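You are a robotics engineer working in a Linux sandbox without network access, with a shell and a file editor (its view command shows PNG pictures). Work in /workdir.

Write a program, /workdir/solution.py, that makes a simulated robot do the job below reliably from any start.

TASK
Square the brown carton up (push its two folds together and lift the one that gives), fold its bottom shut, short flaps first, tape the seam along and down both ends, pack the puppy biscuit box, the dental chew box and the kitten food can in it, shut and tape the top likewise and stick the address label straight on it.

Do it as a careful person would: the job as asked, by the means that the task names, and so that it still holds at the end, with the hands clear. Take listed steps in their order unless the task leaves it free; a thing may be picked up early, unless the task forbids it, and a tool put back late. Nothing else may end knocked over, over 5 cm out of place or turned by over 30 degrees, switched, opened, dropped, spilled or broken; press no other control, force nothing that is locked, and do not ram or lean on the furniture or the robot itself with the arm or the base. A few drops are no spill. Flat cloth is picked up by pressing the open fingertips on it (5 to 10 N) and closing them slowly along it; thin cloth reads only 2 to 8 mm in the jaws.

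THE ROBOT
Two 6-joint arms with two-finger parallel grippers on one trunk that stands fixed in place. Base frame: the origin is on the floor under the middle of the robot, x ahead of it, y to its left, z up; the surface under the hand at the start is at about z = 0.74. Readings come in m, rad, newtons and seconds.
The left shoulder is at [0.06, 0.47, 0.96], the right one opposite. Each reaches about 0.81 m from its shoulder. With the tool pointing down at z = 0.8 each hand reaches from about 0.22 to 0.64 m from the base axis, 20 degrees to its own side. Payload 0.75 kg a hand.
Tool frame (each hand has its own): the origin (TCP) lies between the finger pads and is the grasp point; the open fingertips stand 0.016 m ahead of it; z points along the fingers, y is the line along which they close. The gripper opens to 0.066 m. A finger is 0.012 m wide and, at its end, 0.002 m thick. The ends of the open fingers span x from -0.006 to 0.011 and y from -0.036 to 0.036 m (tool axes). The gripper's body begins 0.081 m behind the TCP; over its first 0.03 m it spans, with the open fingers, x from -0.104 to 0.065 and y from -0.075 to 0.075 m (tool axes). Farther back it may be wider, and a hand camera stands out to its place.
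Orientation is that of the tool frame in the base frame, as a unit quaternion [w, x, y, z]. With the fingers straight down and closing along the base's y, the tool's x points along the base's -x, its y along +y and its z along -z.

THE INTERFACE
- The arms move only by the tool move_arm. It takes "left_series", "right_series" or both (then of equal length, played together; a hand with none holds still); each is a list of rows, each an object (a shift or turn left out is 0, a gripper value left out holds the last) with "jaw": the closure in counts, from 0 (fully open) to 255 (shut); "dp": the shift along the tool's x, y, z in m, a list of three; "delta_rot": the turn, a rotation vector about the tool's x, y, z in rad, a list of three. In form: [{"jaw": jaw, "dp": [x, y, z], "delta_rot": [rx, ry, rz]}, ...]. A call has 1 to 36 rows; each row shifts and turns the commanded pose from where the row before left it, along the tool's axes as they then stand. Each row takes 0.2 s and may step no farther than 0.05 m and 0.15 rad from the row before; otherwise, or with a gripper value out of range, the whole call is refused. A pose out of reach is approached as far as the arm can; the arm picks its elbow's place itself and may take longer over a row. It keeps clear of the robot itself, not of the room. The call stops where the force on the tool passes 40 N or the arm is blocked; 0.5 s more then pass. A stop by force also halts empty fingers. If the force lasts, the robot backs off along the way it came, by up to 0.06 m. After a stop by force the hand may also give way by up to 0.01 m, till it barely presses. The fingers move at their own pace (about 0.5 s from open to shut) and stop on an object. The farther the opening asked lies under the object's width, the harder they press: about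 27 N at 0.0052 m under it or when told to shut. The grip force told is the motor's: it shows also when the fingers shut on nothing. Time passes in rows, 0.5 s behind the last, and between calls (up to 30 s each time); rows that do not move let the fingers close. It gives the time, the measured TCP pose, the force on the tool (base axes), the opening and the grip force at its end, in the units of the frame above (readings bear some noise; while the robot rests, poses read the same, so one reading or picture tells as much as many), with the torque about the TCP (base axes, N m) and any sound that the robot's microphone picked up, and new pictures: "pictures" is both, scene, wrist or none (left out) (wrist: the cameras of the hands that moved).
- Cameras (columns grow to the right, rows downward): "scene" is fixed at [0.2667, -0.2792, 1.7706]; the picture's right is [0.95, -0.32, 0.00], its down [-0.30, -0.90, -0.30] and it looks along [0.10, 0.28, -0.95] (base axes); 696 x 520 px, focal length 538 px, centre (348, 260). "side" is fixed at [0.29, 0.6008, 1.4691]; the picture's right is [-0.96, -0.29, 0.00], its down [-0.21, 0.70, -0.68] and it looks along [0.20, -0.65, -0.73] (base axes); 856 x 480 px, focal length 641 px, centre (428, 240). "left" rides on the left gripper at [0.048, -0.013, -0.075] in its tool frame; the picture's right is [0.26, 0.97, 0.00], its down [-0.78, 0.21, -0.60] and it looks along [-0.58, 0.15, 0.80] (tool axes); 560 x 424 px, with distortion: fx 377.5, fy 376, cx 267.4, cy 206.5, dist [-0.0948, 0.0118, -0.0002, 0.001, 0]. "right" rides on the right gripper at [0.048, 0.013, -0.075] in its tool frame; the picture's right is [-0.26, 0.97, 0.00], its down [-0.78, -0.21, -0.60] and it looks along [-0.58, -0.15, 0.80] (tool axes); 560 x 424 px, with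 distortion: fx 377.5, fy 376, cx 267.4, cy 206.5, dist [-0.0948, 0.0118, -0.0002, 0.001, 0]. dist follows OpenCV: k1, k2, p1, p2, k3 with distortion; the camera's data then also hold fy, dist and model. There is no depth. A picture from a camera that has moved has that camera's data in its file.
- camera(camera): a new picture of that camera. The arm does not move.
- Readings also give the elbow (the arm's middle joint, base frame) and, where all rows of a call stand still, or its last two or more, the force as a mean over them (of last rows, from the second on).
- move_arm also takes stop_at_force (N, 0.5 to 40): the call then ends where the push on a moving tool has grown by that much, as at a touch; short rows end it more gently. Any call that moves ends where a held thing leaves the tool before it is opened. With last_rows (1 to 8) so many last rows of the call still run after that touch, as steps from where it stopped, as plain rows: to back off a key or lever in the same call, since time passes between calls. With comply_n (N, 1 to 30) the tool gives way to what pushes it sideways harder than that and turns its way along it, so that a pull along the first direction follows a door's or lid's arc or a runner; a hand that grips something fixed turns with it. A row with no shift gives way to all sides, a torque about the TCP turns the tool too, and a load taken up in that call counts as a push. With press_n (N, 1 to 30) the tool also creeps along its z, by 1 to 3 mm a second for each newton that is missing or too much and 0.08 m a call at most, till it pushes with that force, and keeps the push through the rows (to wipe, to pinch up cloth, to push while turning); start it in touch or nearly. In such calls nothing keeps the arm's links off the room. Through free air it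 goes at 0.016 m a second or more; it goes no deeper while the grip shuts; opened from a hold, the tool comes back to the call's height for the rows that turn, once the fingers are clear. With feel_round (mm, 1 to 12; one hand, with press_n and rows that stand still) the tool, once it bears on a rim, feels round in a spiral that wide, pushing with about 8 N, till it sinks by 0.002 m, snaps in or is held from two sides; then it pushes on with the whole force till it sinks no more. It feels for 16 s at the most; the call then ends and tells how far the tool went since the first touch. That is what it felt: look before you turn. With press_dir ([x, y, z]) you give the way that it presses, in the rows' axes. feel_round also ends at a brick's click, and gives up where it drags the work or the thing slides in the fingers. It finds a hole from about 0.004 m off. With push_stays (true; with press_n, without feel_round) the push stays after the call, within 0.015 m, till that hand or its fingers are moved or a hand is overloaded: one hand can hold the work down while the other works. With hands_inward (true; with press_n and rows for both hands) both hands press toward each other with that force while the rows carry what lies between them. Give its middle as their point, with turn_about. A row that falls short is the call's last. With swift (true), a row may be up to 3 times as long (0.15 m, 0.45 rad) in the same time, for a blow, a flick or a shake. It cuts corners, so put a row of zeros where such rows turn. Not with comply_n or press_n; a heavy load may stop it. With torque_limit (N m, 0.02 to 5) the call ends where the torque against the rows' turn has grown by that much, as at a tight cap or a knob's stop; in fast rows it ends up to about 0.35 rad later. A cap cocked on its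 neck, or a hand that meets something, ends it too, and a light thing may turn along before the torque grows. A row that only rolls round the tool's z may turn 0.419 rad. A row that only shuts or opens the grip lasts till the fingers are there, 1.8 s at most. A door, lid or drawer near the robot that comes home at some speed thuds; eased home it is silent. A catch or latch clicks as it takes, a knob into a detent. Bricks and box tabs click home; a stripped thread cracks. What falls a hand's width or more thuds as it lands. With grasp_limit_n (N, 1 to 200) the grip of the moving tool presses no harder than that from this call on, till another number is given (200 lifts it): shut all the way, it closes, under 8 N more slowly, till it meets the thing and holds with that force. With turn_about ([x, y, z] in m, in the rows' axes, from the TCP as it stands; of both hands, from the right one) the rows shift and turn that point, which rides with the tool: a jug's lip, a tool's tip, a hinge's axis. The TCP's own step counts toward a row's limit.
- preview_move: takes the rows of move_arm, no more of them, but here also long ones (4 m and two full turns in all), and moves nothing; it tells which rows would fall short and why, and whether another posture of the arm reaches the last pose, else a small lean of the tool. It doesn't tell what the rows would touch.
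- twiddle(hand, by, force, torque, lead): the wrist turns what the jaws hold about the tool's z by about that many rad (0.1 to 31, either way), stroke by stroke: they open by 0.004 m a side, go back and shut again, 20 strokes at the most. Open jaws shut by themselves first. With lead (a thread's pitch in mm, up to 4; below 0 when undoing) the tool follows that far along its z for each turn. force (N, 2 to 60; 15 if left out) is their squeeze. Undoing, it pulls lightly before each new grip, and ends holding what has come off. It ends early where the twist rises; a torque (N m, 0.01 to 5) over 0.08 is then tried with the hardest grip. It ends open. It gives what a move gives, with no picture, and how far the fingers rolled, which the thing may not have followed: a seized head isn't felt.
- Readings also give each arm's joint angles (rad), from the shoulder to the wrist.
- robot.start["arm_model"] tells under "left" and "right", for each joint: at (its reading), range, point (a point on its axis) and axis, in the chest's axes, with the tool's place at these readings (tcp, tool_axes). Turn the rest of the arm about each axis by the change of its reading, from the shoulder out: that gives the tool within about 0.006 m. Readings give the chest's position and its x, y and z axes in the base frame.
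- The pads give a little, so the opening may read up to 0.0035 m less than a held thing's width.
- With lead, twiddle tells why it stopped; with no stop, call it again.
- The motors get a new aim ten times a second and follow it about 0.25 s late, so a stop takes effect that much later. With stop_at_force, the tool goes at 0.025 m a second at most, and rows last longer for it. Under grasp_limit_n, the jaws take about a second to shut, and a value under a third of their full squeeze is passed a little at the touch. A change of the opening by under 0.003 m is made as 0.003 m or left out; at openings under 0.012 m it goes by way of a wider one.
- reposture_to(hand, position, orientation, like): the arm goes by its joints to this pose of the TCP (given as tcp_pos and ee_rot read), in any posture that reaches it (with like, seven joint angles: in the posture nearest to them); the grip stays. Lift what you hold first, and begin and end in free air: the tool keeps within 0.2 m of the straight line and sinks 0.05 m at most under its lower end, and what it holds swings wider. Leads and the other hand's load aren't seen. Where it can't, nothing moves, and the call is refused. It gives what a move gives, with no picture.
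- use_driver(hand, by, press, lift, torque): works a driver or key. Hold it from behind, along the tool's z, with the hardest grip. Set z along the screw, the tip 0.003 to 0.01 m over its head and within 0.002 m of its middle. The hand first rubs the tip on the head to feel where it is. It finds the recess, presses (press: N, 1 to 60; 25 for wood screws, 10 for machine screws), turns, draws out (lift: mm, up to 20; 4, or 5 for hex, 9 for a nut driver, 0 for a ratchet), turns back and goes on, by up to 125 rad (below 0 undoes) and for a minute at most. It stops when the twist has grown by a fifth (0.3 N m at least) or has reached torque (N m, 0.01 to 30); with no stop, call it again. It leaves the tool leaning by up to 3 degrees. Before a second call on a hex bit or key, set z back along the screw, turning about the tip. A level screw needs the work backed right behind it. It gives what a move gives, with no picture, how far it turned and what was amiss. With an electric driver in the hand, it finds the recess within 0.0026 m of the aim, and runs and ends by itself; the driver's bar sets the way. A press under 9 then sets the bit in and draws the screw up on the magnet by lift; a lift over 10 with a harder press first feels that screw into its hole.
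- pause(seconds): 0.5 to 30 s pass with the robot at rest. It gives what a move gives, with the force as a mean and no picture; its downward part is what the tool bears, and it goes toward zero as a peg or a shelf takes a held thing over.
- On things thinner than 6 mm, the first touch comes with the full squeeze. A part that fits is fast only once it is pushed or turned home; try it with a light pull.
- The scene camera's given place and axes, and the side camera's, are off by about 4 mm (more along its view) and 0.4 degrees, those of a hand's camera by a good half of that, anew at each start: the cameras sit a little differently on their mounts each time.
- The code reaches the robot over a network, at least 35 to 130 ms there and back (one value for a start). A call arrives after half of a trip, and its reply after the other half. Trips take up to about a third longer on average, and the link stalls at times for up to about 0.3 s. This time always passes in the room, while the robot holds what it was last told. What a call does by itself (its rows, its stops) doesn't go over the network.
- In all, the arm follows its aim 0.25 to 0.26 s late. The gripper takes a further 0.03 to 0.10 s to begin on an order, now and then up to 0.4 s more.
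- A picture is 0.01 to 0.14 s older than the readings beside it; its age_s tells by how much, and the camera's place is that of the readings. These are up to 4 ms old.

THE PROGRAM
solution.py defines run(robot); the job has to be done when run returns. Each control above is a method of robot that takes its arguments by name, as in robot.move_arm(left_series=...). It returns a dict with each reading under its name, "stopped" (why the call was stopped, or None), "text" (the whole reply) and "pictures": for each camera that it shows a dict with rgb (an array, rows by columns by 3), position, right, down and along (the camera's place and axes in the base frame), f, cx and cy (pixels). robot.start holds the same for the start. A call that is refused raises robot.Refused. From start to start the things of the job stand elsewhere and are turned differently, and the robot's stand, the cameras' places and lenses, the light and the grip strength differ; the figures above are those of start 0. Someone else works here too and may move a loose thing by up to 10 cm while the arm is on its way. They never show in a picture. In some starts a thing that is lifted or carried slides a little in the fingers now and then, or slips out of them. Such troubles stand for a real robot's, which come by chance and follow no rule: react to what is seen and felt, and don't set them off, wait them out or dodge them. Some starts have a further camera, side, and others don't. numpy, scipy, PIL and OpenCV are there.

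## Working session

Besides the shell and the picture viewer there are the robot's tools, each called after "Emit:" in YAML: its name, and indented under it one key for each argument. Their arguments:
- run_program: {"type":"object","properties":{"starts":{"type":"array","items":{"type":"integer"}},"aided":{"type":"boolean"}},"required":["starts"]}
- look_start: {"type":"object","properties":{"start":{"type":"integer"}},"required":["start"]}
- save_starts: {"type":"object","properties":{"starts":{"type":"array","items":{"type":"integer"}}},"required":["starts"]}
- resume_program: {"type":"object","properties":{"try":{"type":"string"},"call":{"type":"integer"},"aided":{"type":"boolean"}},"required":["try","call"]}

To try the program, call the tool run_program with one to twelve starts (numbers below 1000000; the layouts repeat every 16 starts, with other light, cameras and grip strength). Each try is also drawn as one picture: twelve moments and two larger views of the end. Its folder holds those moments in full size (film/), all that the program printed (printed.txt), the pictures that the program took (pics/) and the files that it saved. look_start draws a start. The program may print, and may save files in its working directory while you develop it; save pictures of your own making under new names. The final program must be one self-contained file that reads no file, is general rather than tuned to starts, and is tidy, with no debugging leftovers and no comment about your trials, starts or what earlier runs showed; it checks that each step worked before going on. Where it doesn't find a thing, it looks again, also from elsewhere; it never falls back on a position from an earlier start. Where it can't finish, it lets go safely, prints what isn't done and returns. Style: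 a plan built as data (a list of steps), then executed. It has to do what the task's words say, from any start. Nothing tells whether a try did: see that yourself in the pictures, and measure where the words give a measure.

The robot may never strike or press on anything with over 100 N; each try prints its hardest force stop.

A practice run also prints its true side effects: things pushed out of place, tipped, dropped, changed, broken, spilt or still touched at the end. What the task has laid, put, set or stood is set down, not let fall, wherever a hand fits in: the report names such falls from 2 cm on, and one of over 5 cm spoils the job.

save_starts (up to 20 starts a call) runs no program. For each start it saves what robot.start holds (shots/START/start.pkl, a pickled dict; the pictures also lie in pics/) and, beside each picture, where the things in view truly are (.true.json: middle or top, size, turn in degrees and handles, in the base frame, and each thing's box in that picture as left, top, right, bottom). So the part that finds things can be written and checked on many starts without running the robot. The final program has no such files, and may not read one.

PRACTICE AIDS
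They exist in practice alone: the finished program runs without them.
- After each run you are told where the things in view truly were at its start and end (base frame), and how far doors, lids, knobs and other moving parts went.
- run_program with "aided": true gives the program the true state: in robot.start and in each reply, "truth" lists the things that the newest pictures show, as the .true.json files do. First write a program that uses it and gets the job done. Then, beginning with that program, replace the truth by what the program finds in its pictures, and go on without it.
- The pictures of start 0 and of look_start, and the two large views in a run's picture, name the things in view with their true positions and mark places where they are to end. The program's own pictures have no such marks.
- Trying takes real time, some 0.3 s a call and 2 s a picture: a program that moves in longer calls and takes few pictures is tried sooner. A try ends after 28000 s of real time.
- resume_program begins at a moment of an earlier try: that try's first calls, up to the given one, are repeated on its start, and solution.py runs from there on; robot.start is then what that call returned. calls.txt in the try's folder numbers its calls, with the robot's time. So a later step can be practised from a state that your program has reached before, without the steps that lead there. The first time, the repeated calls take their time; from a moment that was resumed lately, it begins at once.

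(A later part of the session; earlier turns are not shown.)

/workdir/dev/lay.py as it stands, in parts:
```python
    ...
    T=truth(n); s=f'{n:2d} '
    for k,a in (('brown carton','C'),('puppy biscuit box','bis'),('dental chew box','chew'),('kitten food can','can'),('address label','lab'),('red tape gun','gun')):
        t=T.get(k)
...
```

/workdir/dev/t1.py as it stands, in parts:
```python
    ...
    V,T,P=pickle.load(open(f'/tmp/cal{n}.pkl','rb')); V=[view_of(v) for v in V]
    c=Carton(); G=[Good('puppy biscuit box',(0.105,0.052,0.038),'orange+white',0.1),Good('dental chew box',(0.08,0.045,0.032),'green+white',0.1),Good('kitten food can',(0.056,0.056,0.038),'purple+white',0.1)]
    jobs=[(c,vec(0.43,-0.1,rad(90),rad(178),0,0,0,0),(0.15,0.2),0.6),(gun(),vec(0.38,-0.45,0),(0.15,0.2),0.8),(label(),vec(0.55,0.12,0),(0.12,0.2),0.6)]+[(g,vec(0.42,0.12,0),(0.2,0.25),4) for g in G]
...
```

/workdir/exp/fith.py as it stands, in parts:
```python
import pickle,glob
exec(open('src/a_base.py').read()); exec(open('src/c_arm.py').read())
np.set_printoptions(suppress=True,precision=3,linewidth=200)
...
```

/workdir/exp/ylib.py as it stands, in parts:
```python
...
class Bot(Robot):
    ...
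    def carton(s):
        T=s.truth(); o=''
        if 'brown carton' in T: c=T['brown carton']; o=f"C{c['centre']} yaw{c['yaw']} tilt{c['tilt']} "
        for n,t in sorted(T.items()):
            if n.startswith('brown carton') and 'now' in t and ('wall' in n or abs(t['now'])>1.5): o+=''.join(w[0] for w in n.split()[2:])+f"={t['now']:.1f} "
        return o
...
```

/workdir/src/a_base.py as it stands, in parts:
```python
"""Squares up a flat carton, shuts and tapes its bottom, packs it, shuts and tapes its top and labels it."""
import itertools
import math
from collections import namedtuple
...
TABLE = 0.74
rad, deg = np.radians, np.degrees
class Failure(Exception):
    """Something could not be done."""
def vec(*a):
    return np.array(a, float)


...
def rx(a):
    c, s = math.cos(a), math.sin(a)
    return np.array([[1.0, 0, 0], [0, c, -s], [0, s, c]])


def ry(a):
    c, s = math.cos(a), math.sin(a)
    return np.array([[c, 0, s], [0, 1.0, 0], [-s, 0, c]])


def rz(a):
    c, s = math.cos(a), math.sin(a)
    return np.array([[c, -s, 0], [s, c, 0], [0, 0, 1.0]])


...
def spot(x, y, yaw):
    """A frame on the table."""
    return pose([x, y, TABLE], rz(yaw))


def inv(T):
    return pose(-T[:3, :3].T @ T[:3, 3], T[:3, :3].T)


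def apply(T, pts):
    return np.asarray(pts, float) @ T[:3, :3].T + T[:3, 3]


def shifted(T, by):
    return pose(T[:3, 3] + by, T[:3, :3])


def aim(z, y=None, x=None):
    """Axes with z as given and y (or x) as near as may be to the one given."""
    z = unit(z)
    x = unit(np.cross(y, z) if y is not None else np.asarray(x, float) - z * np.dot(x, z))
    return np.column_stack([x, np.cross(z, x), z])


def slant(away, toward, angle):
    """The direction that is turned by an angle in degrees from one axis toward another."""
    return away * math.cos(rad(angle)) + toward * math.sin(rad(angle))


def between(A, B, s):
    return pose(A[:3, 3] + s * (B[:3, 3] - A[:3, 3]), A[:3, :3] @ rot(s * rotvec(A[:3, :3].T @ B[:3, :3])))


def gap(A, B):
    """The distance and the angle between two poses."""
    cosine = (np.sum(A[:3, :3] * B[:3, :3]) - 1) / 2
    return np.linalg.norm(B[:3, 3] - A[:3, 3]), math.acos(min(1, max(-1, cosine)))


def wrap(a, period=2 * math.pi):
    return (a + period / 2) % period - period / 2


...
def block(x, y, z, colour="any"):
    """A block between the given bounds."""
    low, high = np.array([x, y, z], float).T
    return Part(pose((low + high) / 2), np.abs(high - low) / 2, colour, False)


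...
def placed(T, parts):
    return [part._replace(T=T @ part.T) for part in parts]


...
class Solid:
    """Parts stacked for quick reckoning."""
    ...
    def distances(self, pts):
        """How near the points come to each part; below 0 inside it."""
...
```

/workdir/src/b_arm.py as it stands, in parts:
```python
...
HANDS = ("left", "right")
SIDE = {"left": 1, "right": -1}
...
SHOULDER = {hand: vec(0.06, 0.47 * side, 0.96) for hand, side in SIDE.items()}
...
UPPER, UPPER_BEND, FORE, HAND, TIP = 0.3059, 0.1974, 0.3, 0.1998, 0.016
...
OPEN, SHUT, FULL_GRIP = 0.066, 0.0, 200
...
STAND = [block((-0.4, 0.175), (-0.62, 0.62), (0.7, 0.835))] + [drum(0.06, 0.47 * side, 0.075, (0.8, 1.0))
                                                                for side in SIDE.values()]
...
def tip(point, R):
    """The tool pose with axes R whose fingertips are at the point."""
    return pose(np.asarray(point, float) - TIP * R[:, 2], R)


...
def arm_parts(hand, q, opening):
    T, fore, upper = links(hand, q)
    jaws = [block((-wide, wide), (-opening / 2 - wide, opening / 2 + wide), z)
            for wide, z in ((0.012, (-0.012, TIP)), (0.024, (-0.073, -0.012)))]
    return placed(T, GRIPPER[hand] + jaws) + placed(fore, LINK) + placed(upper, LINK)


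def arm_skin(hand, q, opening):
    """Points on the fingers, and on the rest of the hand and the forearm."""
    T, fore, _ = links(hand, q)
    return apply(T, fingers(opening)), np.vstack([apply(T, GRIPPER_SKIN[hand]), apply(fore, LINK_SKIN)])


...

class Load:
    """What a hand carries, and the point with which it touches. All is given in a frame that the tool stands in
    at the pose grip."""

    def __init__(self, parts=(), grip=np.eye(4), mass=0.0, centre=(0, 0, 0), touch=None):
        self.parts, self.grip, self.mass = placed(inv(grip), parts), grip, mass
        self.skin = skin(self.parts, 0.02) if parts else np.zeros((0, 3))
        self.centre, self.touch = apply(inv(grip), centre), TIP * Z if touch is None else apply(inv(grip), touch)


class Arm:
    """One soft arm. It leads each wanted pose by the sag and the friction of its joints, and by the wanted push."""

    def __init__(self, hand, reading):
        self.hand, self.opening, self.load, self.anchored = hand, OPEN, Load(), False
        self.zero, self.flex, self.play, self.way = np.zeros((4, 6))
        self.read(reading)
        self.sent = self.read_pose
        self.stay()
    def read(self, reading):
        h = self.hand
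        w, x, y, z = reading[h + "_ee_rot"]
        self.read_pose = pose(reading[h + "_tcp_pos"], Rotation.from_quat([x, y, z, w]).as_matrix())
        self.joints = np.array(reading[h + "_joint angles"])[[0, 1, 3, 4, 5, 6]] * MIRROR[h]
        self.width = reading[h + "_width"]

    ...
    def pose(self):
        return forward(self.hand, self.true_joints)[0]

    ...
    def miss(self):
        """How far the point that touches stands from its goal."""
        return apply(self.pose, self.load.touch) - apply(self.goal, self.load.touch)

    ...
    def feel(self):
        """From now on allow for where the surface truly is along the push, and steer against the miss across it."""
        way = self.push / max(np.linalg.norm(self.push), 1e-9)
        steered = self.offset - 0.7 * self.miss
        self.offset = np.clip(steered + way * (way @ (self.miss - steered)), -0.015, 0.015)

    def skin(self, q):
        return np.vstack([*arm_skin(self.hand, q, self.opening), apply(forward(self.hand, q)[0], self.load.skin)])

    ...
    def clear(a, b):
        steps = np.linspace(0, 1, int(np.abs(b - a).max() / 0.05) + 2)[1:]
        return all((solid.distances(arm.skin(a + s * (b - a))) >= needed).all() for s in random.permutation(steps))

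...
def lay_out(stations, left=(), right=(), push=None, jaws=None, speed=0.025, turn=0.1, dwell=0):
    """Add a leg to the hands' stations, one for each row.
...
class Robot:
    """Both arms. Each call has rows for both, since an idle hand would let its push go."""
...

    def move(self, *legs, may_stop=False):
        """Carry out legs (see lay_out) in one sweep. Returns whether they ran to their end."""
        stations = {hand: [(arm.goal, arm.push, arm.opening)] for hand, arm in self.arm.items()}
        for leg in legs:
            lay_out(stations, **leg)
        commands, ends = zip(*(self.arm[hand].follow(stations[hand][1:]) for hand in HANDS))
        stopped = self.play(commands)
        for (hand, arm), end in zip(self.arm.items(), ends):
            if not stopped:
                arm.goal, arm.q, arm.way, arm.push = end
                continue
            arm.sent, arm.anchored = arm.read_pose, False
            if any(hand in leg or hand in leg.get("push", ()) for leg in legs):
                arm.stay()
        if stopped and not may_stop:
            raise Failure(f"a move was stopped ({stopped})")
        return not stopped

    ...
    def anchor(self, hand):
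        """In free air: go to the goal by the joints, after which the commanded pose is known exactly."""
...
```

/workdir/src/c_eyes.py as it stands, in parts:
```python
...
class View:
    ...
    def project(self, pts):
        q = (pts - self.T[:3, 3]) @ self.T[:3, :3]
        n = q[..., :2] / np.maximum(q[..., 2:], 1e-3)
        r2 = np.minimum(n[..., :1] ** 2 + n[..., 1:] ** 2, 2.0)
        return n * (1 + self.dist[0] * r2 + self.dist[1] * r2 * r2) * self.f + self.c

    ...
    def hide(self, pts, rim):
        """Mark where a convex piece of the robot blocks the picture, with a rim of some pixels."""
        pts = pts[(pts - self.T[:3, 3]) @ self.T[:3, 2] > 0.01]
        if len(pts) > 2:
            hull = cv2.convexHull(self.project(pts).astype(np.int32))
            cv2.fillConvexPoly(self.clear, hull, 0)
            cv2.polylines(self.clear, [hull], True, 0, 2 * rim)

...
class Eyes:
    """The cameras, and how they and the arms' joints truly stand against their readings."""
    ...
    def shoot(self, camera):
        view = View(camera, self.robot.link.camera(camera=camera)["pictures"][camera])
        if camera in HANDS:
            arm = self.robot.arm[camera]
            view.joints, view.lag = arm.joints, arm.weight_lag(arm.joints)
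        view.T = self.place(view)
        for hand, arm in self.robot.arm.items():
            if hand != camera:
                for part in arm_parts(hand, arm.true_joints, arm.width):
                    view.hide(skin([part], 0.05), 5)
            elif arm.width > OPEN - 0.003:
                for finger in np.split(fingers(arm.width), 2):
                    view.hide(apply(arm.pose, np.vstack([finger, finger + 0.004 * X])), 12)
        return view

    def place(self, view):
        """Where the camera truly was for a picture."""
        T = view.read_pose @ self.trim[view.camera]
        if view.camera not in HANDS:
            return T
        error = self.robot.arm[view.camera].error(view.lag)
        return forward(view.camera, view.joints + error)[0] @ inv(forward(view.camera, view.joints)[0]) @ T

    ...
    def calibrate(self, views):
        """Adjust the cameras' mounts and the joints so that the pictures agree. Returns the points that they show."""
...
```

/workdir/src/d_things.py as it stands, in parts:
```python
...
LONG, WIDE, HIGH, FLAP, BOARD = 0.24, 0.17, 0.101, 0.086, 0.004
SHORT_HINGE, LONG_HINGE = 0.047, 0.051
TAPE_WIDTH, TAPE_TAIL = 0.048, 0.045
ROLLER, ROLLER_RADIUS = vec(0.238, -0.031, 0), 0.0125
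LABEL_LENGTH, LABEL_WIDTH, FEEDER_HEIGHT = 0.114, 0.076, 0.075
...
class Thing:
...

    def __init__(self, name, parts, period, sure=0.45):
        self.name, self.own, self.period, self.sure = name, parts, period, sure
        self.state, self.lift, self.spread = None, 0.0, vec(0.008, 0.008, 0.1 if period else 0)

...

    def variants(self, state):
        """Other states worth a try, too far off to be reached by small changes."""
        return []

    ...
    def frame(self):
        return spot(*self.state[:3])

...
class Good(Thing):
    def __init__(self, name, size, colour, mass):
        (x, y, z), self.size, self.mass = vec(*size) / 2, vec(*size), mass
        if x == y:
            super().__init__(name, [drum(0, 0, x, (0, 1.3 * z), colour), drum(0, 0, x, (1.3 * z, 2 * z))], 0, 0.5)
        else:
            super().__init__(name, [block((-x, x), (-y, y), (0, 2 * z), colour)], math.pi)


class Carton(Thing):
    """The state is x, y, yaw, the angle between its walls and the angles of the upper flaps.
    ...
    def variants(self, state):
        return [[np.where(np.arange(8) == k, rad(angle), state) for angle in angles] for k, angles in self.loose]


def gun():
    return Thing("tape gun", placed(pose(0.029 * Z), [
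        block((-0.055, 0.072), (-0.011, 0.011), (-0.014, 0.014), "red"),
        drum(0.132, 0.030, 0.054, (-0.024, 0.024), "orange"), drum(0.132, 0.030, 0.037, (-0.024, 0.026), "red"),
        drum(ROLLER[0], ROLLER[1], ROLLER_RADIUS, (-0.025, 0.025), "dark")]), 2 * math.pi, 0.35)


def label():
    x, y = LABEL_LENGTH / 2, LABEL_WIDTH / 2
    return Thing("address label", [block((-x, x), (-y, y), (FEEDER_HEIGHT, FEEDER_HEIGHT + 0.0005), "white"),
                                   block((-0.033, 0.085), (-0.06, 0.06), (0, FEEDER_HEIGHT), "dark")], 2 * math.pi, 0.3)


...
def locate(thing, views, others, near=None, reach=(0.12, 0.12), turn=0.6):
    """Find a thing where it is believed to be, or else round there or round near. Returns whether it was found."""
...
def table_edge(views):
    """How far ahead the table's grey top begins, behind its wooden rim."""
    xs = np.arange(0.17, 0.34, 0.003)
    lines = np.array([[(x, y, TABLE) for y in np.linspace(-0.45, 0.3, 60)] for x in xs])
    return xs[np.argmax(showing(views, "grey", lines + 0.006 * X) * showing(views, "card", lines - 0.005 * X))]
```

```bash
cd /workdir && python3 - <<'E'
p='src/b_arm.py'; s=open(p).read()
a=s.index('class Load:'); b=s.index('class Arm:')
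s=s[:a]+'''class Load:
    """What a hand carries: a thing in whose frame the tool has the pose grip, and the point with which it touches."""

    def __init__(self, thing=None, grip=np.eye(4), share=1.0, touch=None):
        self.thing, self.grip = thing, grip
        self.parts = placed(inv(grip), thing.own) if thing else []
        self.skin = skin(self.parts, 0.02) if thing else np.zeros((0, 3))
        self.mass, self.centre = (share * thing.mass, apply(inv(grip), thing.centre)) if thing else (0.0, 0 * Z)
        self.touch = TIP * Z if touch is None else apply(inv(grip), touch)


'''+s[b:]
open(p,'w').write(s)

p='src/c_eyes.py'; s=open(p).read()
s=s.replace('''                    view.hide(apply(arm.pose, np.vstack([finger, finger + 0.004 * X])), 12)
''','''                    view.hide(apply(arm.pose, np.vstack([finger, finger + 0.004 * X])), 12)
            else:
                view.clear[round(view.project(apply(arm.pose, TIP * Z))[1]) - 12:] = 0
''')
open(p,'w').write(s)

p='src/d_things.py'; s=open(p).read()
s=s.replace("ROLLER, ROLLER_RADIUS = vec(0.238, -0.031, 0), 0.0125","ROLLER, ROLLER_RADIUS = vec(0.238, -0.031, 0.029), 0.0125")
s=s.replace('''    def __init__(self, name, parts, period, sure=0.45):
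        self.name, self.own, self.period, self.sure = name, parts, period, sure
''','''    def __init__(self, name, parts, period, sure=0.45, mass=0.1, centre=(0, 0, 0.02)):
        self.name, self.own, self.period, self.sure, self.mass, self.centre = name, parts, period, sure, mass, centre
''')
s=s.replace('''    def __init__(self, name, size, colour, mass):
        (x, y, z), self.size, self.mass = vec(*size) / 2, vec(*size), mass
''','''    """A box or a can that is to be packed at the slot (x, y) of the carton."""

    def __init__(self, name, size, colour, slot):
        (x, y, z), self.size, self.slot = vec(*size) / 2, vec(*size), slot
''')
s=s.replace('''(-0.025, 0.025), "dark")]), 2 * math.pi, 0.35)''','''(-0.025, 0.025), "dark")]),
        2 * math.pi, mass=0.45, centre=(0.12, 0.02, 0.029))''')
s=s.replace('''    def variants(self, state):
        return [[np.where''','''    def expect(self, flaps=None, skew=None, loose=()):
        """Tell the angles (degrees) that it should have now, and for some of them the others that they may have."""
        if flaps is not None:
            self.state[4:] = rad(flaps)
        if skew is not None:
            self.state[3] = rad(skew)
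        self.loose, self.spread[3:] = loose, 0
        for k, _ in loose:
            self.spread[k] = 0.06 if k == 3 else 0.12

    def at(self, x, y, yaw):
        """The same carton at another place."""
        other = copy.deepcopy(self)
        other.state[:3] = x, y, yaw
        return other

    def variants(self, state):
        return [[np.where''')
s=s.replace("for k, angles in self.loose]","for k, angles in self.loose\n                if angles]")
open(p,'w').write(s)
p='src/a_base.py'; s=open(p).read()
s=s.replace("import itertools\n","import copy\nimport functools\nimport itertools\n")
open(p,'w').write(s)
E
cat > src/e_job.py <<'E'


# ---------------------------------------------------------------- looking, weighing up and moving

UNWORKABLE = 1000
UNSURVEYED = [block((0.175, 1.2), (-1, 1), (0.7, 0.88)), block((0.64, 1.2), (-1, 1), (0.7, 1.2))]
SURVEY = [  # for the left and the right camera: where it is, where it looks and its roll
    (((0.33, 0.20, 1.12), (0.42, 0.15, 0.76), 0), ((0.35, -0.45, 1.12), (0.47, -0.48, 0.76), 0)),
    (((0.45, 0.30, 1.10), (0.40, 0.05, 0.76), 90), ((0.48, -0.40, 1.10), (0.42, -0.15, 0.76), -90)),
    (((0.28, 0.35, 1.05), (0.58, 0.10, 0.80), 0), ((0.28, -0.13, 1.08), (0.55, 0.05, 0.78), 0)),
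    (((0.25, 0.05, 1.10), (0.48, -0.15, 0.76), -45), ((0.30, -0.38, 1.10), (0.70, -0.15, 0.85), 60)),
    (((0.30, 0.08, 1.15), (0.70, 0.00, 0.85), 45), ((0.25, -0.28, 1.15), (0.45, -0.22, 0.76), -45)),
    (((0.48, 0.14, 1.12), (0.35, 0.08, 0.76), -90), ((0.42, -0.22, 1.12), (0.47, -0.48, 0.76), 90)),
    (((0.42, 0.22, 1.20), (0.48, -0.15, 0.76), 0), ((0.48, -0.22, 1.12), (0.35, -0.22, 0.76), 150)),
    (((0.22, 0.25, 1.15), (0.45, -0.05, 0.78), 0), ((0.24, -0.48, 1.15), (0.48, -0.12, 0.78), 0))]


def options(**values):
    """Lists the values, best first, that may be chosen for the arguments of a function that writes a script.

    A script is a list of legs (see lay_out), which may also have these entries:
    travel: get there by any free way; load: what the hands carry from now on; sweep: points of a thing that is moved;
    feel: hands that correct their offset after the leg; may_stop: go on after a stop; check: called after the leg.
    """
    def mark(write):
        write.options = values
        return write
    return mark


def motion(leg):
    return {key: leg[key] for key in ("left", "right", "push", "jaws", "speed", "turn", "dwell") if key in leg}


def burden(margins):
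    """What margins cost: nothing from 1 up, and under 0 they cannot be worked with."""
    return sum(UNWORKABLE * (1 - 0.3 * m) if m < 0 else (1 - m) ** 4 for m in margins if m < 1)


class Job:
    """The robot with all that it knows of the table."""

    def __init__(self, link):
        self.robot = Robot(link)
        self.eyes = Eyes(self.robot)
        self.carton, self.gun, self.label = Carton(), gun(), label()
        self.goods = [Good("puppy biscuit box", (0.105, 0.052, 0.038), "orange+white", (0.0, -0.038)),
                      Good("dental chew box", (0.08, 0.045, 0.032), "green+white", (0.036, 0.038)),
                      Good("kitten food can", (0.056, 0.056, 0.038), "purple+white", (-0.043, 0.038))]
        self.things = [self.carton, self.gun, self.label] + self.goods
        self.edge, self.furniture, self.ground, self.views = None, STAND, UNSURVEYED, []

    def parts(self, *but):
        """The parts of the things on the table."""
        but += tuple(arm.load.thing for arm in self.robot.arm.values())
        return [part for thing in self.things if thing not in but for part in thing.parts]

    def travel(self, goals, jaws=None):
        self.robot.travel(self.furniture + self.ground + self.parts(), goals, jaws)

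    def viewpoint(self, hand, eyes, target, roll=None):
        """A tool pose that shows a target from the first of some places that it can, at a roll or with little ado."""
        arm, solid = self.robot.arm[hand], Solid(self.furniture + self.ground + self.parts())
        for eye in eyes:
            poses = self.eyes.poses(hand, np.asarray(eye), np.asarray(target))
            found = [(np.abs(q - arm.q).max() if roll is None else abs(wrap(15 * k - roll, 360)), k, q)
                     for k, (q, slack) in enumerate(solve(hand, T) for T in poses) if slack > 0.15]
            for _, k, q in sorted(found):
                if solid.distances(np.vstack(arm_skin(hand, q, OPEN))).min() > 0.02:
                    return poses[k]
        raise Failure(f"the {hand} hand finds no place to look from")

    def watch(self, target, hands=HANDS, far=0.36, swing=0, steep=52):
        """Turn the hands' cameras on a point, each from its own side or swung round from there."""
        goals = {}
        for hand in hands:
            x, y, _ = SHOULDER[hand] - target
            goals[hand] = self.viewpoint(hand, [
                target + far * more * rz(math.atan2(y, x) - SIDE[hand] * rad(round_)) @ slant(X, Z, steep + up)
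                for more in (1, 1.3, 1.7) for round_ in (swing, swing / 2, 20, 0) for up in (0, 12, -12)], target)
        self.travel(goals, dict.fromkeys(hands, OPEN))

    def find(self, thing, cameras, **search):
        """Take pictures and find a thing in them. Returns whether it was found."""
        self.views = [self.eyes.shoot(camera) for camera in cameras]
        return locate(thing, self.views, self.parts(thing), **search)

    def look(self, thing, hands=HANDS, **how):
        """Find a thing anew; where it does not show, look again from elsewhere."""
        target = skin(thing.parts, 0.05).mean(0)
        for elsewhere in ({}, dict(swing=45, far=0.45), dict(swing=-30, steep=70, far=0.45)):
            self.watch(target, hands, **{**how, **elsewhere})
            if self.find(thing, [*hands, *self.eyes.fixed], reach=(0.2, 0.2) if elsewhere else (0.12, 0.12)):
                return
        raise Failure(f"the {thing.name} is not to be seen")

    def survey(self):
        """Take pictures from all round, calibrate the arms by them and find the table and the things."""
        for hand in HANDS:
            self.robot.anchor(hand)
        views = []
        for pair in SURVEY:
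            self.travel({hand: self.viewpoint(hand, [eye], target, roll)
                         for hand, (eye, target, roll) in zip(HANDS, pair)})
            views += [self.eyes.shoot(hand) for hand in HANDS]
        views += [self.eyes.shoot(camera) for camera in self.eyes.fixed]
        self.eyes.calibrate(views)
        self.edge = table_edge(views)
        searches = [(self.carton, (0.43, -0.1, rad(90), rad(178), 0, 0, 0, 0), (0.17, 0.22), 0.6),
                    (self.gun, (0.38, -0.45, 0), (0.17, 0.22), 0.8), (self.label, (0.55, 0.12, 0), (0.14, 0.22), 0.6)]
        for thing, near, reach, turn in searches + [(good, (0.42, 0.12, 0), (0.2, 0.28), 4) for good in self.goods]:
            if not locate(thing, views, self.parts(thing), vec(*near), reach, turn):
                thing.state = vec(*near)
                self.look(thing)
        self.furnish()

    def furnish(self):
        """Keep off the cards at the back of the table and what stands about to the left."""
        self.furniture = STAND + [block((self.edge + 0.44, 1.2), (-1, 1), (0.7, 1.05))]
        self.ground = [block((self.edge, 1.2), (-1, 1), (0.6, TABLE)),
                       block((self.edge, 1.2), (self.label.state[1] + 0.09, 1), (0.6, TABLE + 0.085))]

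    def strain(self, script, touched, room, enough):
        """How near a script takes the arms to their limits, to things and to each other. Stops counting at enough."""
        solid, arms = Solid(self.furniture + self.parts(*touched)), self.robot.arm
        stations = {hand: [(arm.goal, arm.push, arm.opening)] for hand, arm in arms.items()}
        joints, loads, cost = {h: a.q for h, a in arms.items()}, {h: a.load for h, a in arms.items()}, 0
        for leg in script:
            loads.update(leg.get("load", {}))
            if "sweep" in leg:
                resting = leg["sweep"][leg["sweep"][:, 2] < TABLE + 0.01, 0]
                cost += 3 * burden([(solid.distances(leg["sweep"]).min() + 0.003) / room,
                                    (resting.min(initial=1) - self.edge + 0.01) / 0.03])
            hands = [hand for hand in HANDS if hand in leg]
            stations = {hand: way[-1:] for hand, way in stations.items()}
            coarse = 99 if "travel" in leg else 1
            lay_out(stations, **{**motion(leg), "push": None, "dwell": 0, "speed": 0.05 * coarse, "turn": 0.3 * coarse})
            for k in range(1, len(stations["left"]) if hands else 0):
                margins = []
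                for hand in hands:
                    T, _, opening = stations[hand][k]
                    last, (joints[hand], slack) = joints[hand], solve(hand, T)
                    tips, body = arm_skin(hand, joints[hand], opening)
                    margins += [slack / 0.25, (1.6 * coarse - np.abs(joints[hand] - last).max()) / 0.8,
                                (solid.distances(np.vstack([tips, apply(T, loads[hand].skin)])).min() + 0.008) / room,
                                (min(solid.distances(body).min(), body[:, 2].min() - TABLE) + 0.003) / room]
                right = arm_parts("right", joints["right"], stations["right"][k][2])
                right += placed(stations["right"][k][0], loads["right"].parts)
                left = np.vstack(arm_skin("left", joints["left"], stations["left"][k][2]))
                cost += burden(margins + [(Solid(right).distances(left).min() + 0.005) / 0.025])
                if cost >= enough:
                    return cost
        return cost

    def weigh(self, write, choices, touched, room=0.025):
        """Choose among values for a script's arguments, one argument at a time. Returns the cost and the values."""
        def values(picks):
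            return {name: choices[name][k] for name, k in zip(choices, picks)}

        best, tried, start = (math.inf, (0,) * len(choices)), set(), None
        while start != best[1] and best[0] > 0.05:
            start = best[1]
            for n, candidates in enumerate(choices.values()):
                for k in range(len(candidates)):
                    picks = best[1][:n] + (k,) + best[1][n + 1:]
                    liking = 0.02 * sum(picks)
                    if picks not in tried and liking < best[0]:
                        tried.add(picks)
                        cost = liking + self.strain(write(**values(picks)), touched, room, best[0] - liking)
                        best = min(best, (cost + 1e-9, picks))
        return best[0], values(best[1])

    def choose(self, write, *things, touched=None, room=0.025, **given):
        """The easiest way to do something with things: a function that writes its script for where they then are."""
        fixed = functools.partial(write, *things, **given)
        choices = {name: values for name, values in write.options.items() if name not in given}
        cost, values = self.weigh(fixed, choices, things if touched is None else touched, room)
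        if cost >= UNWORKABLE:
            raise Failure(f"the arms have no room for {write.__name__.replace('_', ' ')}")
        return functools.partial(fixed, **values)

    def approach(self, thing, hands, plan):
        """Hover over a thing, with the first leg of a planned script, until a close look shows it where it is expected.

        Returns the function that writes the script.
        """
        for _ in range(4):
            write, expected = plan(), thing.frame
            self.perform(write()[:1])
            if not self.find(thing, hands):
                self.look(thing, hands)
            elif gap(expected, thing.frame)[0] < 0.02 and gap(expected, thing.frame)[1] < 0.15:
                return write
        raise Failure(f"the {thing.name} is never where it was seen")

    def perform(self, script):
        robot, pending = self.robot, []

        def flush():
            if pending:
                robot.move(*pending)
                pending.clear()

        for leg in script:
            if leg.keys() & {"load", "travel", "may_stop"}:
                flush()
            for hand, load in leg.get("load", {}).items():
                robot.arm[hand].load = load
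            if "travel" in leg:
                self.travel({hand: leg[hand] for hand in HANDS if hand in leg}, leg.get("jaws"))
            elif motion(leg) and not ("may_stop" in leg and robot.move(motion(leg), may_stop=True)):
                pending.append(motion(leg))
            if leg.keys() & {"feel", "check"}:
                flush()
            for hand in leg.get("feel", ()):
                robot.arm[hand].feel()
            if "check" in leg:
                leg["check"](robot)
        flush()

    def do(self, write, *things, **how):
        self.perform(self.choose(write, *things, **how)())
E
cat > src/f_scripts.py <<'E'


# ---------------------------------------------------------------- the scripts

LEFT, RIGHT, NO_PUSH = ("left",), ("right",), np.zeros(3)
GUN_LEAN, HANDLE_WIDTH = 40, 0.022
LABEL_BITE, LABEL_LANE = 0.011, 0.045


def holds(hand, width, name):
    """A check that the jaws have something of that width between them."""
    def check(robot):
        if not width - 0.008 < robot.arm[hand].width < width + 0.004:
            raise Failure(f"the {hand} hand has no proper hold of the {name}")
    return check


def arrived(hands, within, what):
    """A check that hands got to their goals."""
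    def check(robot):
        if any(np.linalg.norm(robot.arm[hand].miss) > within for hand in hands):
            raise Failure(f"something is in the way of {what}")
    return check


def hinged(angle):
    """The direction from the hinge to the edge of the carton's wall that stands at an angle from lying flat."""
    return slant(-X, Z, angle)


@options(along=(0.02, 0, 0.035, -0.02, -0.035), tilt=(0, 15, 30), left_lean=(24, 15), right_lean=(27, 22),
         left_roll=(1, -1), right_roll=(1, -1), slide=(0.12, 0.09, 0.14))
def squaring(carton, along, tilt, left_lean, right_lean, left_roll, right_roll, slide):
    """Push the flat carton's folds together, lift the right one over the top and bend the carton past square."""
    F = carton.frame
    ahead, a, c = F[:3, 0], LONG / 2, -LONG / 2 - WIDE

    def hand(point, lean, roll):
        return F @ tip(point + along * Y, rx(-rad(tilt)) @ aim(slant(-Z, X, lean), y=roll * X))

    def both(out, left_z, right_z):
        return dict(left=hand(vec(a + out, 0, left_z), -left_lean, left_roll),
                    right=hand(vec(c - out, 0, right_z), right_lean, right_roll))

    def slid(angle):
        return -np.interp(angle, (30, 72), (0, slide))

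    def left(angle, back=0.0):
        T = hand(vec(a + slid(angle), 0, 0.0025), -np.clip(angle - 40, left_lean, 44), left_roll)
        return T @ pose(-back * Z)

    def right(angle, back=0.0):
        fold = vec(-a - BOARD + slid(100 if back else angle), 0, BOARD) + (WIDE + 0.001) * hinged(angle)
        lean = np.interp(angle, (30, 60, 90, 130), (right_lean, 45, 45, 31))
        return hand(fold, lean, right_roll) @ pose(-back * Z)

    def lifted(robot):
        if robot.right.miss[2] < -0.02 or abs(robot.right.miss @ ahead) > 0.011 + abs(robot.left.miss @ ahead):
            raise Failure("the carton's fold did not come up")

    return [dict(both(0.012, 0.08, 0.08), travel=True, jaws=dict(left=OPEN, right=OPEN)),
            dict(both(0.009, 0.06, 0.06), jaws=dict(left=SHUT, right=SHUT), dwell=2),
            dict(both(0.009, 0.02, 0.02), speed=0.012, feel=HANDS),
            dict(both(0.009, 0.001, 0.001), push=dict(left=-3 * Z, right=-3 * Z), speed=0.005, feel=HANDS),
            dict(both(0.0025, 0.0015, 0.008), push=dict(right=NO_PUSH), speed=0.003),
            dict(push=dict(left=-12 * ahead - 3 * Z, right=12 * ahead), dwell=2),
            dict(right=[right(angle) for angle in (6, 12, 20, 30)], speed=0.005),
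            dict(left=[left(angle) for angle in (40, 50, 60, 72)], right=[right(angle) for angle in (40, 50, 60, 72)],
                 push=dict(left=-2 * ahead - Z, right=2 * ahead - Z / 2), speed=0.008),
            dict(left=[left(angle) for angle in (82, 90)], right=[right(angle) for angle in (82, 90, 96)],
                 push=dict(left=-ahead, right=ahead - 6 * Z), speed=0.008),
            dict(left=[left(90, 0.04), left(90, 0.12), shifted(left(90, 0.16), 0.1 * Z)], push=dict(left=NO_PUSH)),
            dict(right=[right(angle) for angle in (105, 115, 124, 133)], push=dict(right=-4 * Z), speed=0.008, dwell=8),
            dict(right=[right(angle) for angle in (122, 110, 98, 90)], push=dict(right=-Z), speed=0.008),
            dict(right=right(84, 0.06), push=dict(right=NO_PUSH), speed=0.015)]


@options(tilt=(0, 15, 30), roll=(1, -1), lean=(25, 10, 40))
def racking(carton, peak, tilt, roll, lean):
    """Lean the lying tube's walls over to a peak angle and back, by a finger on its top."""
    F, now = carton.frame, 180 - deg(carton.state[3])

    def right(angle, up=0.0):
        point = vec(0.015 - LONG / 2, 0, 2 * BOARD + up) + WIDE * hinged(angle)
        return F @ tip(point, rx(-rad(tilt)) @ aim(slant(-Z, X, lean), y=roll * X))

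    return [dict(right=right(now, 0.05), travel=True, jaws=dict(right=SHUT)),
            dict(right=right(now), push=dict(right=-7 * Z), speed=0.01, feel=RIGHT),
            dict(right=[right(angle) for angle in np.linspace(now, peak, 6)], speed=0.008, dwell=8),
            dict(right=[right(angle) for angle in np.linspace(peak, 90, 5)], push=dict(right=-3 * Z), speed=0.008),
            dict(right=right(90, 0.06), push=dict(right=NO_PUSH), speed=0.015)]


def tumbling(carton, start, half, angle, end, squeeze, opening, roll, tilts, left_roll):
    """Squeeze the carton between the hands and turn it about the line between them.

    The open right hand drives, the shut left one is a pivot. start is the frame midway between them, with y to the
    left; end is the frame of the carton's middle when it is set down, with y to the left.
    """
    middle = apply(inv(start), carton.body(carton.state)[:3, 3])
    end = end @ pose(-ry(angle) @ middle - 0.002 * Z)
    own, high = apply(inv(start), skin(carton.parts, 0.05)), TABLE + 0.187

    def hands(done, z=None, out=0.0):
        M = between(start, end, done)
        M[2, 3] = M[2, 3] if z is None else z
        turned = rad(roll) + angle * done
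        tilt = rad(np.interp(done, (0, 1), tilts[1:])) * math.cos(turned) ** 2
        return dict(left=M @ tip((half + out) * Y, aim(slant(-Y, -Z, tilts[0]), x=-Z) @ rz(rad(left_roll))),
                    right=M @ tip(-(half + out) * Y, rx(-tilt) @ ry(turned) @ aim(Y, x=-Z)))

    def carrying(done, z=None):
        M = between(start, end, done)
        across = squeeze * M[:3, 1]
        sweep = apply(shifted(M, 0 if z is None else (z - M[2, 3]) * Z) @ pose(R=ry(angle * done)), own)
        return dict(hands(done, z), push=dict(left=-across, right=across), sweep=sweep, speed=0.012, turn=0.12)

    return [dict(hands(0, start[2, 3] + 0.08, 0.04), travel=True, jaws=dict(left=SHUT, right=opening)),
            dict(hands(0, out=0.015), feel=HANDS),
            dict(hands(0), speed=0.005),
            dict(push=carrying(0)["push"], dwell=1, feel=HANDS),
            *[carrying(done, high) for done in np.linspace(0, 1, round(abs(angle) / 0.26) + 1)],
            dict(carrying(1), speed=0.01, dwell=1),
            dict(hands(1, out=0.02), push=dict(left=NO_PUSH, right=NO_PUSH), speed=0.008, may_stop=True),
            dict(hands(1, end[2, 3] + 0.1, 0.04))]


@options(x=(0.40, 0.42, 0.38, 0.44, 0.36), y=(-0.16, -0.14, -0.18, -0.12, -0.2, -0.1, -0.23), yaw=(0, -10, 10),
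         roll=(0, -15, 15, 180, -195, 165), left_tilt=(10, 20, 30), right_tilt=(8, 15, 0), left_roll=(0, 40, -40))
def standing_up(carton, x, y, yaw, roll, left_tilt, right_tilt, left_roll):
    """Stand the lying tube on its top flaps."""
    start = pose(carton.body(carton.state)[:3, 3] + 0.015 * Z, rz(carton.state[2] - math.pi / 2))
    end = shifted(spot(x, y, rad(yaw)), (FLAP + LONG_HINGE) * Z)
    return tumbling(carton, start, LONG / 2 + BOARD, math.pi / 2, end, 5, 0.05, roll, (left_tilt, right_tilt, 0),
                    left_roll)


@options(x=(0.40, 0.42, 0.38, 0.44, 0.36), y=(-0.25, -0.22, -0.19, -0.16, -0.13), yaw=(0, -10, 10, -20, 20),
         way=((1, 14), (-1, -14), (1, -166), (-1, 166)), left_tilt=(10, 20, 30), first_tilt=(8, 15, 22),
         last_tilt=(15, 22, 8), left_roll=(0, 40, -40))
def turning_over(carton, x, y, yaw, way, left_tilt, first_tilt, last_tilt, left_roll):
    """Turn the carton end over end on to its taped bottom."""
    start = shifted(carton.frame, (carton.middle - 0.032) * Z)
    end = shifted(spot(x, y, rad(yaw)), (LONG_HINGE + BOARD / 2) * Z)
    return tumbling(carton, start, WIDE / 2 + BOARD, way[0] * math.pi, end, 10, OPEN, way[1],
                    (left_tilt, first_tilt, last_tilt), left_roll)


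@options(flap=(3, 1), roll=(1, -1), along=(0, -0.04, 0.04), lean=(0, -20, 20))
def shifting(carton, goal, flap, roll, along, lean):
    """Pinch an upright long flap and slide the carton to a goal frame."""
    K, side = carton.frame, 2 - flap
    point = vec(along, side * (WIDE + BOARD) / 2, carton.middle + LONG_HINGE)
    grip = pose(point + (FLAP - 0.022) * slant(Z, -side * Y, deg(carton.state[4 + flap])),
                aim(slant(-Z, X, lean), y=roll * Y))
    own = apply(inv(K), skin(carton.parts, 0.05))
    frames = [between(K, goal, done) for done in np.linspace(0, 1, 7)[1:]]
    return [dict(right=shifted(K @ grip, 0.06 * Z), travel=True, jaws=dict(right=0.045)),
            dict(right=K @ grip, speed=0.012, check=arrived(RIGHT, 0.012, "pinching the flap")),
            dict(jaws=dict(right=SHUT), dwell=3),
            *[dict(right=T @ grip, sweep=apply(T, own), speed=0.012, turn=0.07) for T in frames],
            dict(dwell=1),
            dict(jaws=dict(right=0.045), dwell=3, may_stop=True),
            dict(right=shifted(goal @ grip, 0.06 * Z))]


@options(left_short_roll=(1, -1), right_short_roll=(1, -1), short_lean=(0, 8, -8))
def folding_short_flaps(carton, left_short_roll, right_short_roll, short_lean):
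    """Bend both short flaps in at once, far enough for them to stay nearly flat."""
    K, rolls = carton.frame, dict(left=left_short_roll, right=right_short_roll)
    peak = 130 if carton.stance == "on flaps" else 125

    def both(angle, force=0.0, out=0.0):
        leg = dict(push={}, speed=0.007)
        for hand, flap in (("left", 2), ("right", 0)):
            inward, at = SIDE[hand] * X, max(angle, deg(carton.state[4 + flap]))
            hinge, face = (carton.middle + SHORT_HINGE) * Z - inward * (LONG + BOARD) / 2, slant(-inward, Z, at)
            lean = np.interp(at, (0, 90, 130), (50, 36, 28)) + short_lean
            leg[hand] = K @ tip(hinge + 0.066 * slant(Z, inward, at) + (BOARD + out) * face,
                                aim(slant(-Z, inward, lean), x=rolls[hand] * inward))
            leg["push"][hand] = -force * K[:3, :3] @ face
        return leg

    return [dict(both(-20, out=0.04), travel=True, jaws=dict(left=SHUT, right=SHUT)),
            dict(both(-20, out=0.012), speed=0.012, feel=HANDS),
            *[both(angle, np.interp(angle, (0, 8, 30), (0, 2.5, 6))) for angle in (0, 8, 16, 30, 45, 60, 75, 90, 105, 118)],
            dict(both(peak, 6), dwell=6),
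            both(110, 2.5), both(90), both(70),
            dict(both(60, out=0.04), speed=0.02)]


@options(left_swivel=(0, -15, 15, -30, 30), right_swivel=(0, 15, -15, 30, -30), press_lean=(0, 15, 30),
         press_swivel=(0, 30, -30))
def folding_long_flaps(carton, left_swivel, right_swivel, press_lean, press_swivel):
    """Fold the long flaps down by their edges, so that the carton does not slide. The short flaps, which would jam
    the first one, are pressed flat meanwhile. The right hand stays on its flap."""
    K, swivels = carton.frame, dict(left=left_swivel, right=right_swivel)

    def edges(hands, angle, pitch, force, back, up=0.0):
        """The fingers' flank lies on the flap's edge, back from their tips; below 0 the tips lie on the flap."""
        leg = dict(push={}, speed=0.006)
        for hand in hands:
            inward, flap = -SIDE[hand] * Y, 2 - SIDE[hand]
            at = max(angle, deg(carton.state[4 + flap]))
            edge = vec(-SIDE[hand] * 0.022, 0, carton.middle + LONG_HINGE - 0.001 + up + 0.002 * math.sin(rad(at)))
            edge += FLAP * slant(Z, inward, at) - inward * ((WIDE + BOARD) / 2 - min(back, 0))
            R = rz(rad(swivels[hand])) @ aim(slant(inward, -Z, pitch), x=-Z)
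            leg[hand] = K @ pose(edge - R @ vec(0.003 + 0.32 * max(back, 0), 0, TIP - max(back, 0)), R)
            leg["push"][hand] = force * K[:3, :3] @ slant(-Z, inward, max(18 - pitch, 0))
        return leg

    def press(end, z, force=0.0):
        R = rz(rad(press_swivel)) @ aim(slant(-Z, Y, press_lean), x=Y)
        return dict(right=K @ tip([end * 0.055, -0.025, carton.middle + SHORT_HINGE + z], R), push=dict(right=-force * Z))

    over = 0.018 + FLAP * math.cos(min(carton.state[4], carton.state[6], math.pi / 2))
    return [dict(edges(LEFT, -20, 4, 0, 0.025, 0.04), right=press(-1, 0.12)["right"], travel=True,
                 jaws=dict(left=SHUT, right=SHUT)),
            dict(edges(LEFT, -20, 4, 0, 0.025, 0.012), speed=0.012, feel=LEFT),
            edges(LEFT, -20, 4, 6, 0.025), edges(LEFT, 12, 4, 12, 0.025), edges(LEFT, 24, 4, 14, 0.025),
            press(-1, over), press(1, over), dict(press(1, -0.009, 4), speed=0.005, dwell=1),
            dict(press(1, over), speed=0.01), press(-1, over), dict(press(-1, -0.009, 4), speed=0.005, dwell=1),
            edges(LEFT, 35, 4, 10, 0.025), edges(LEFT, 45, 4, 8, 0.025),
            press(-1, 0.12),
            edges(LEFT, 55, 20, 7, 0.012),
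            dict(edges(RIGHT, -20, 4, 0, 0.025, 0.04), travel=True),
            dict(edges(RIGHT, -20, 4, 0, 0.025, 0.012), speed=0.012, feel=RIGHT),
            *[edges(RIGHT, *row) for row in ((-20, 4, 6, 0.025), (12, 4, 12, 0.025), (24, 4, 11, 0.025),
                                             (35, 4, 10, 0.025), (45, 4, 8, 0.02), (55, 20, 7, 0.012))],
            edges(HANDS, 65, 30, 6, 0.005), edges(HANDS, 78, 38, 6, -0.007),
            dict(edges(HANDS, 90, 45, 7, -0.018), dwell=6, check=arrived(HANDS, 0.014, "the long flaps")),
            dict(left=shifted(edges(LEFT, 90, 45, 0, -0.018)["left"], K[:3, :3] @ vec(0, 0.06, 0.09)),
                 push=dict(left=NO_PUSH, right=-12 * Z), speed=0.012)]


@options(hold_roll=(-1, 1), hold_pitch=(45, 55, 38), hold_swivel=(0, -15, 15))
def holding_shut(carton, hold_roll, hold_pitch, hold_swivel):
    """Take both long flaps over from the right hand with the open left one, at the near end of the seam."""
    def left(z, force=0.0):
        R = rz(rad(hold_swivel)) @ aim(slant(X, -Z, hold_pitch), x=hold_roll * Z)
        return dict(left=carton.frame @ tip([-0.09, 0.003 + min(z / 4, 0.012), carton.top + 0.002 + z], R),
                    push=dict(left=-force * Z), speed=0.005)

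    return [dict(left(0.1), travel=True, jaws=dict(left=OPEN)),
            dict(left(0.055), speed=0.012, feel=LEFT),
            left(0.033, 2), left(0.018, 5), left(0, 7),
            dict(left(0, 20), dwell=1, feel=LEFT, check=arrived(LEFT, 0.015, "holding the flaps shut"))]


def gun_grip(lean=GUN_LEAN, along=0.056, height=0.02):
    """The tool's pose in the gun's frame."""
    return pose([along, 0, height], aim(slant(-Z, X, lean), x=X))


@options(away=(0.02, 0, 0.05))
def taking_the_gun(gun, away):
    T = gun.frame @ gun_grip()
    return [dict(right=shifted(T, 0.09 * Z), travel=True, jaws=dict(right=OPEN)),
            dict(right=shifted(T, 0.04 * Z), jaws=dict(right=0.042), speed=0.015, feel=RIGHT),
            dict(right=T, speed=0.01, check=arrived(RIGHT, 0.012, "the gun's handle")),
            dict(jaws=dict(right=SHUT), dwell=5, check=holds("right", HANDLE_WIDTH + 0.002, gun.name)),
            dict(right=shifted(T, 0.01 * Z), load=dict(right=Load(gun, gun_grip(), 0.45)), speed=0.005),
            dict(right=shifted(T, 0.04 * Z), load=dict(right=Load(gun, gun_grip())), speed=0.005, dwell=3),
            dict(right=shifted(T, vec(0, away, 0.2)), speed=0.012, check=holds("right", HANDLE_WIDTH + 0.002, gun.name))]


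@options(away=(0.02, 0, 0.05))
def laying_the_gun_down(gun, away):
    T = gun.frame @ gun_grip()
    return [dict(right=shifted(T, vec(0, away, 0.2)), travel=True),
            dict(right=shifted(T, 0.05 * Z), speed=0.012),
            dict(right=shifted(T, 0.012 * Z), load=dict(right=Load(gun, gun_grip(), 0.45)), speed=0.005),
            dict(right=T, load=dict(right=Load()), speed=0.005, dwell=1),
            dict(jaws=dict(right=0.045), dwell=3, may_stop=True),
            dict(right=shifted(T, 0.08 * Z))]


@options(last_lead=(72, 62, 55, 48), aside_swivel=(-55, -35, -75), aside_roll=(-1, 1), rise=(0.03, 0.06, 0.09))
def taping(carton, gun, grip, last_lead, aside_swivel, aside_roll, rise):
    """Roll the gun up the far wall, along the seam and down the near wall, and draw it off till the tape parts.
    The left hand, which holds the flaps, moves aside half way."""
    K, end, top = carton.frame, LONG / 2 + BOARD, carton.top - 0.001

    def roller(x, z, lead, normal=90, force=0.0, out=0.0, **more):
        """The roller touches the point x, z from the direction normal; the handle is ahead of it by the lead angle."""
        face, R = slant(X, Z, normal), ry(-rad(lead)) @ np.column_stack([-Z, X, -Y])
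        centre = vec(x, 0, z) + (ROLLER_RADIUS + out) * face
        return dict(dict(right=K @ pose(centre - R @ ROLLER, R) @ grip, push=dict(right=-force * K[:3, :3] @ face),
                         speed=0.005, turn=0.05), **more)

    def aside(up, out=0.0):
        return K @ tip([-0.03 - out, 0.066 + out, top + 0.002 + up], aim(rz(rad(aside_swivel)) @ X - Z, x=aside_roll * Z))

    def sticks(robot):
        if "rip" not in robot.heard:
            raise Failure("the tape did not stick to the carton")

    low = top - TAPE_TAIL
    return [roller(end, low + 0.02, -6, 0, out=0.045, travel=True, load=dict(right=Load(gun, grip, touch=ROLLER))),
            roller(end, low, -6, 0, out=0.012, speed=0.01, feel=RIGHT),
            roller(end, low, -6, 0, 5, feel=RIGHT),
            *[roller(end, z, -6, 0, 5, feel=RIGHT) for z in np.linspace(low, top - 0.012, 4)[1:]],
            roller(end, top - 0.004, -6, 0, 5, check=sticks),
            *[roller(end, top, normal / 4 - 6, normal, 4) for normal in (25, 50, 70)],
            *[roller(x, top, lead, 90, 8, feel=RIGHT) for x, lead in
              ((0.115, 16), (0.1, 21), (0.075, 22), (0.045, 22), (0.015, 22), (-0.015, 22))],
            dict(left=K @ tip([-0.09, 0.003, top + 0.03], aim(X - Z, x=aside_roll * Z)), push=dict(left=NO_PUSH),
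                 speed=0.008, mark="let go"),
            dict(left=aside(0.07, 0.04), travel=True, jaws=dict(left=SHUT)),
            dict(left=aside(0.025)),
            dict(left=aside(0), push=dict(left=-8 * Z), speed=0.008),
            dict(push=dict(left=-20 * Z), feel=LEFT),
            *[roller(x, top, min(lead, last_lead), 90, 8, feel=RIGHT) for x, lead in
              ((-0.045, 22), (-0.07, 26), (-0.09, 32), (-0.105, 40), (-0.118, 48))],
            *[roller(-end, top, np.interp(normal, (90, 170), (48, last_lead)), normal, 5) for normal in (110, 135, 160)],
            *[roller(-end, z, last_lead, 180, 5, feel=RIGHT) for z in np.linspace(top - 0.004, low - 0.005, 5)],
            roller(-end, low - 0.005, last_lead, 180, out=0.01),
            roller(-end, low + rise / 2, 30, 180, out=0.05, turn=0.08),
            roller(-end, low + rise, 20, 180, out=0.105, dwell=2)]
E
```

```text
(no output)
```

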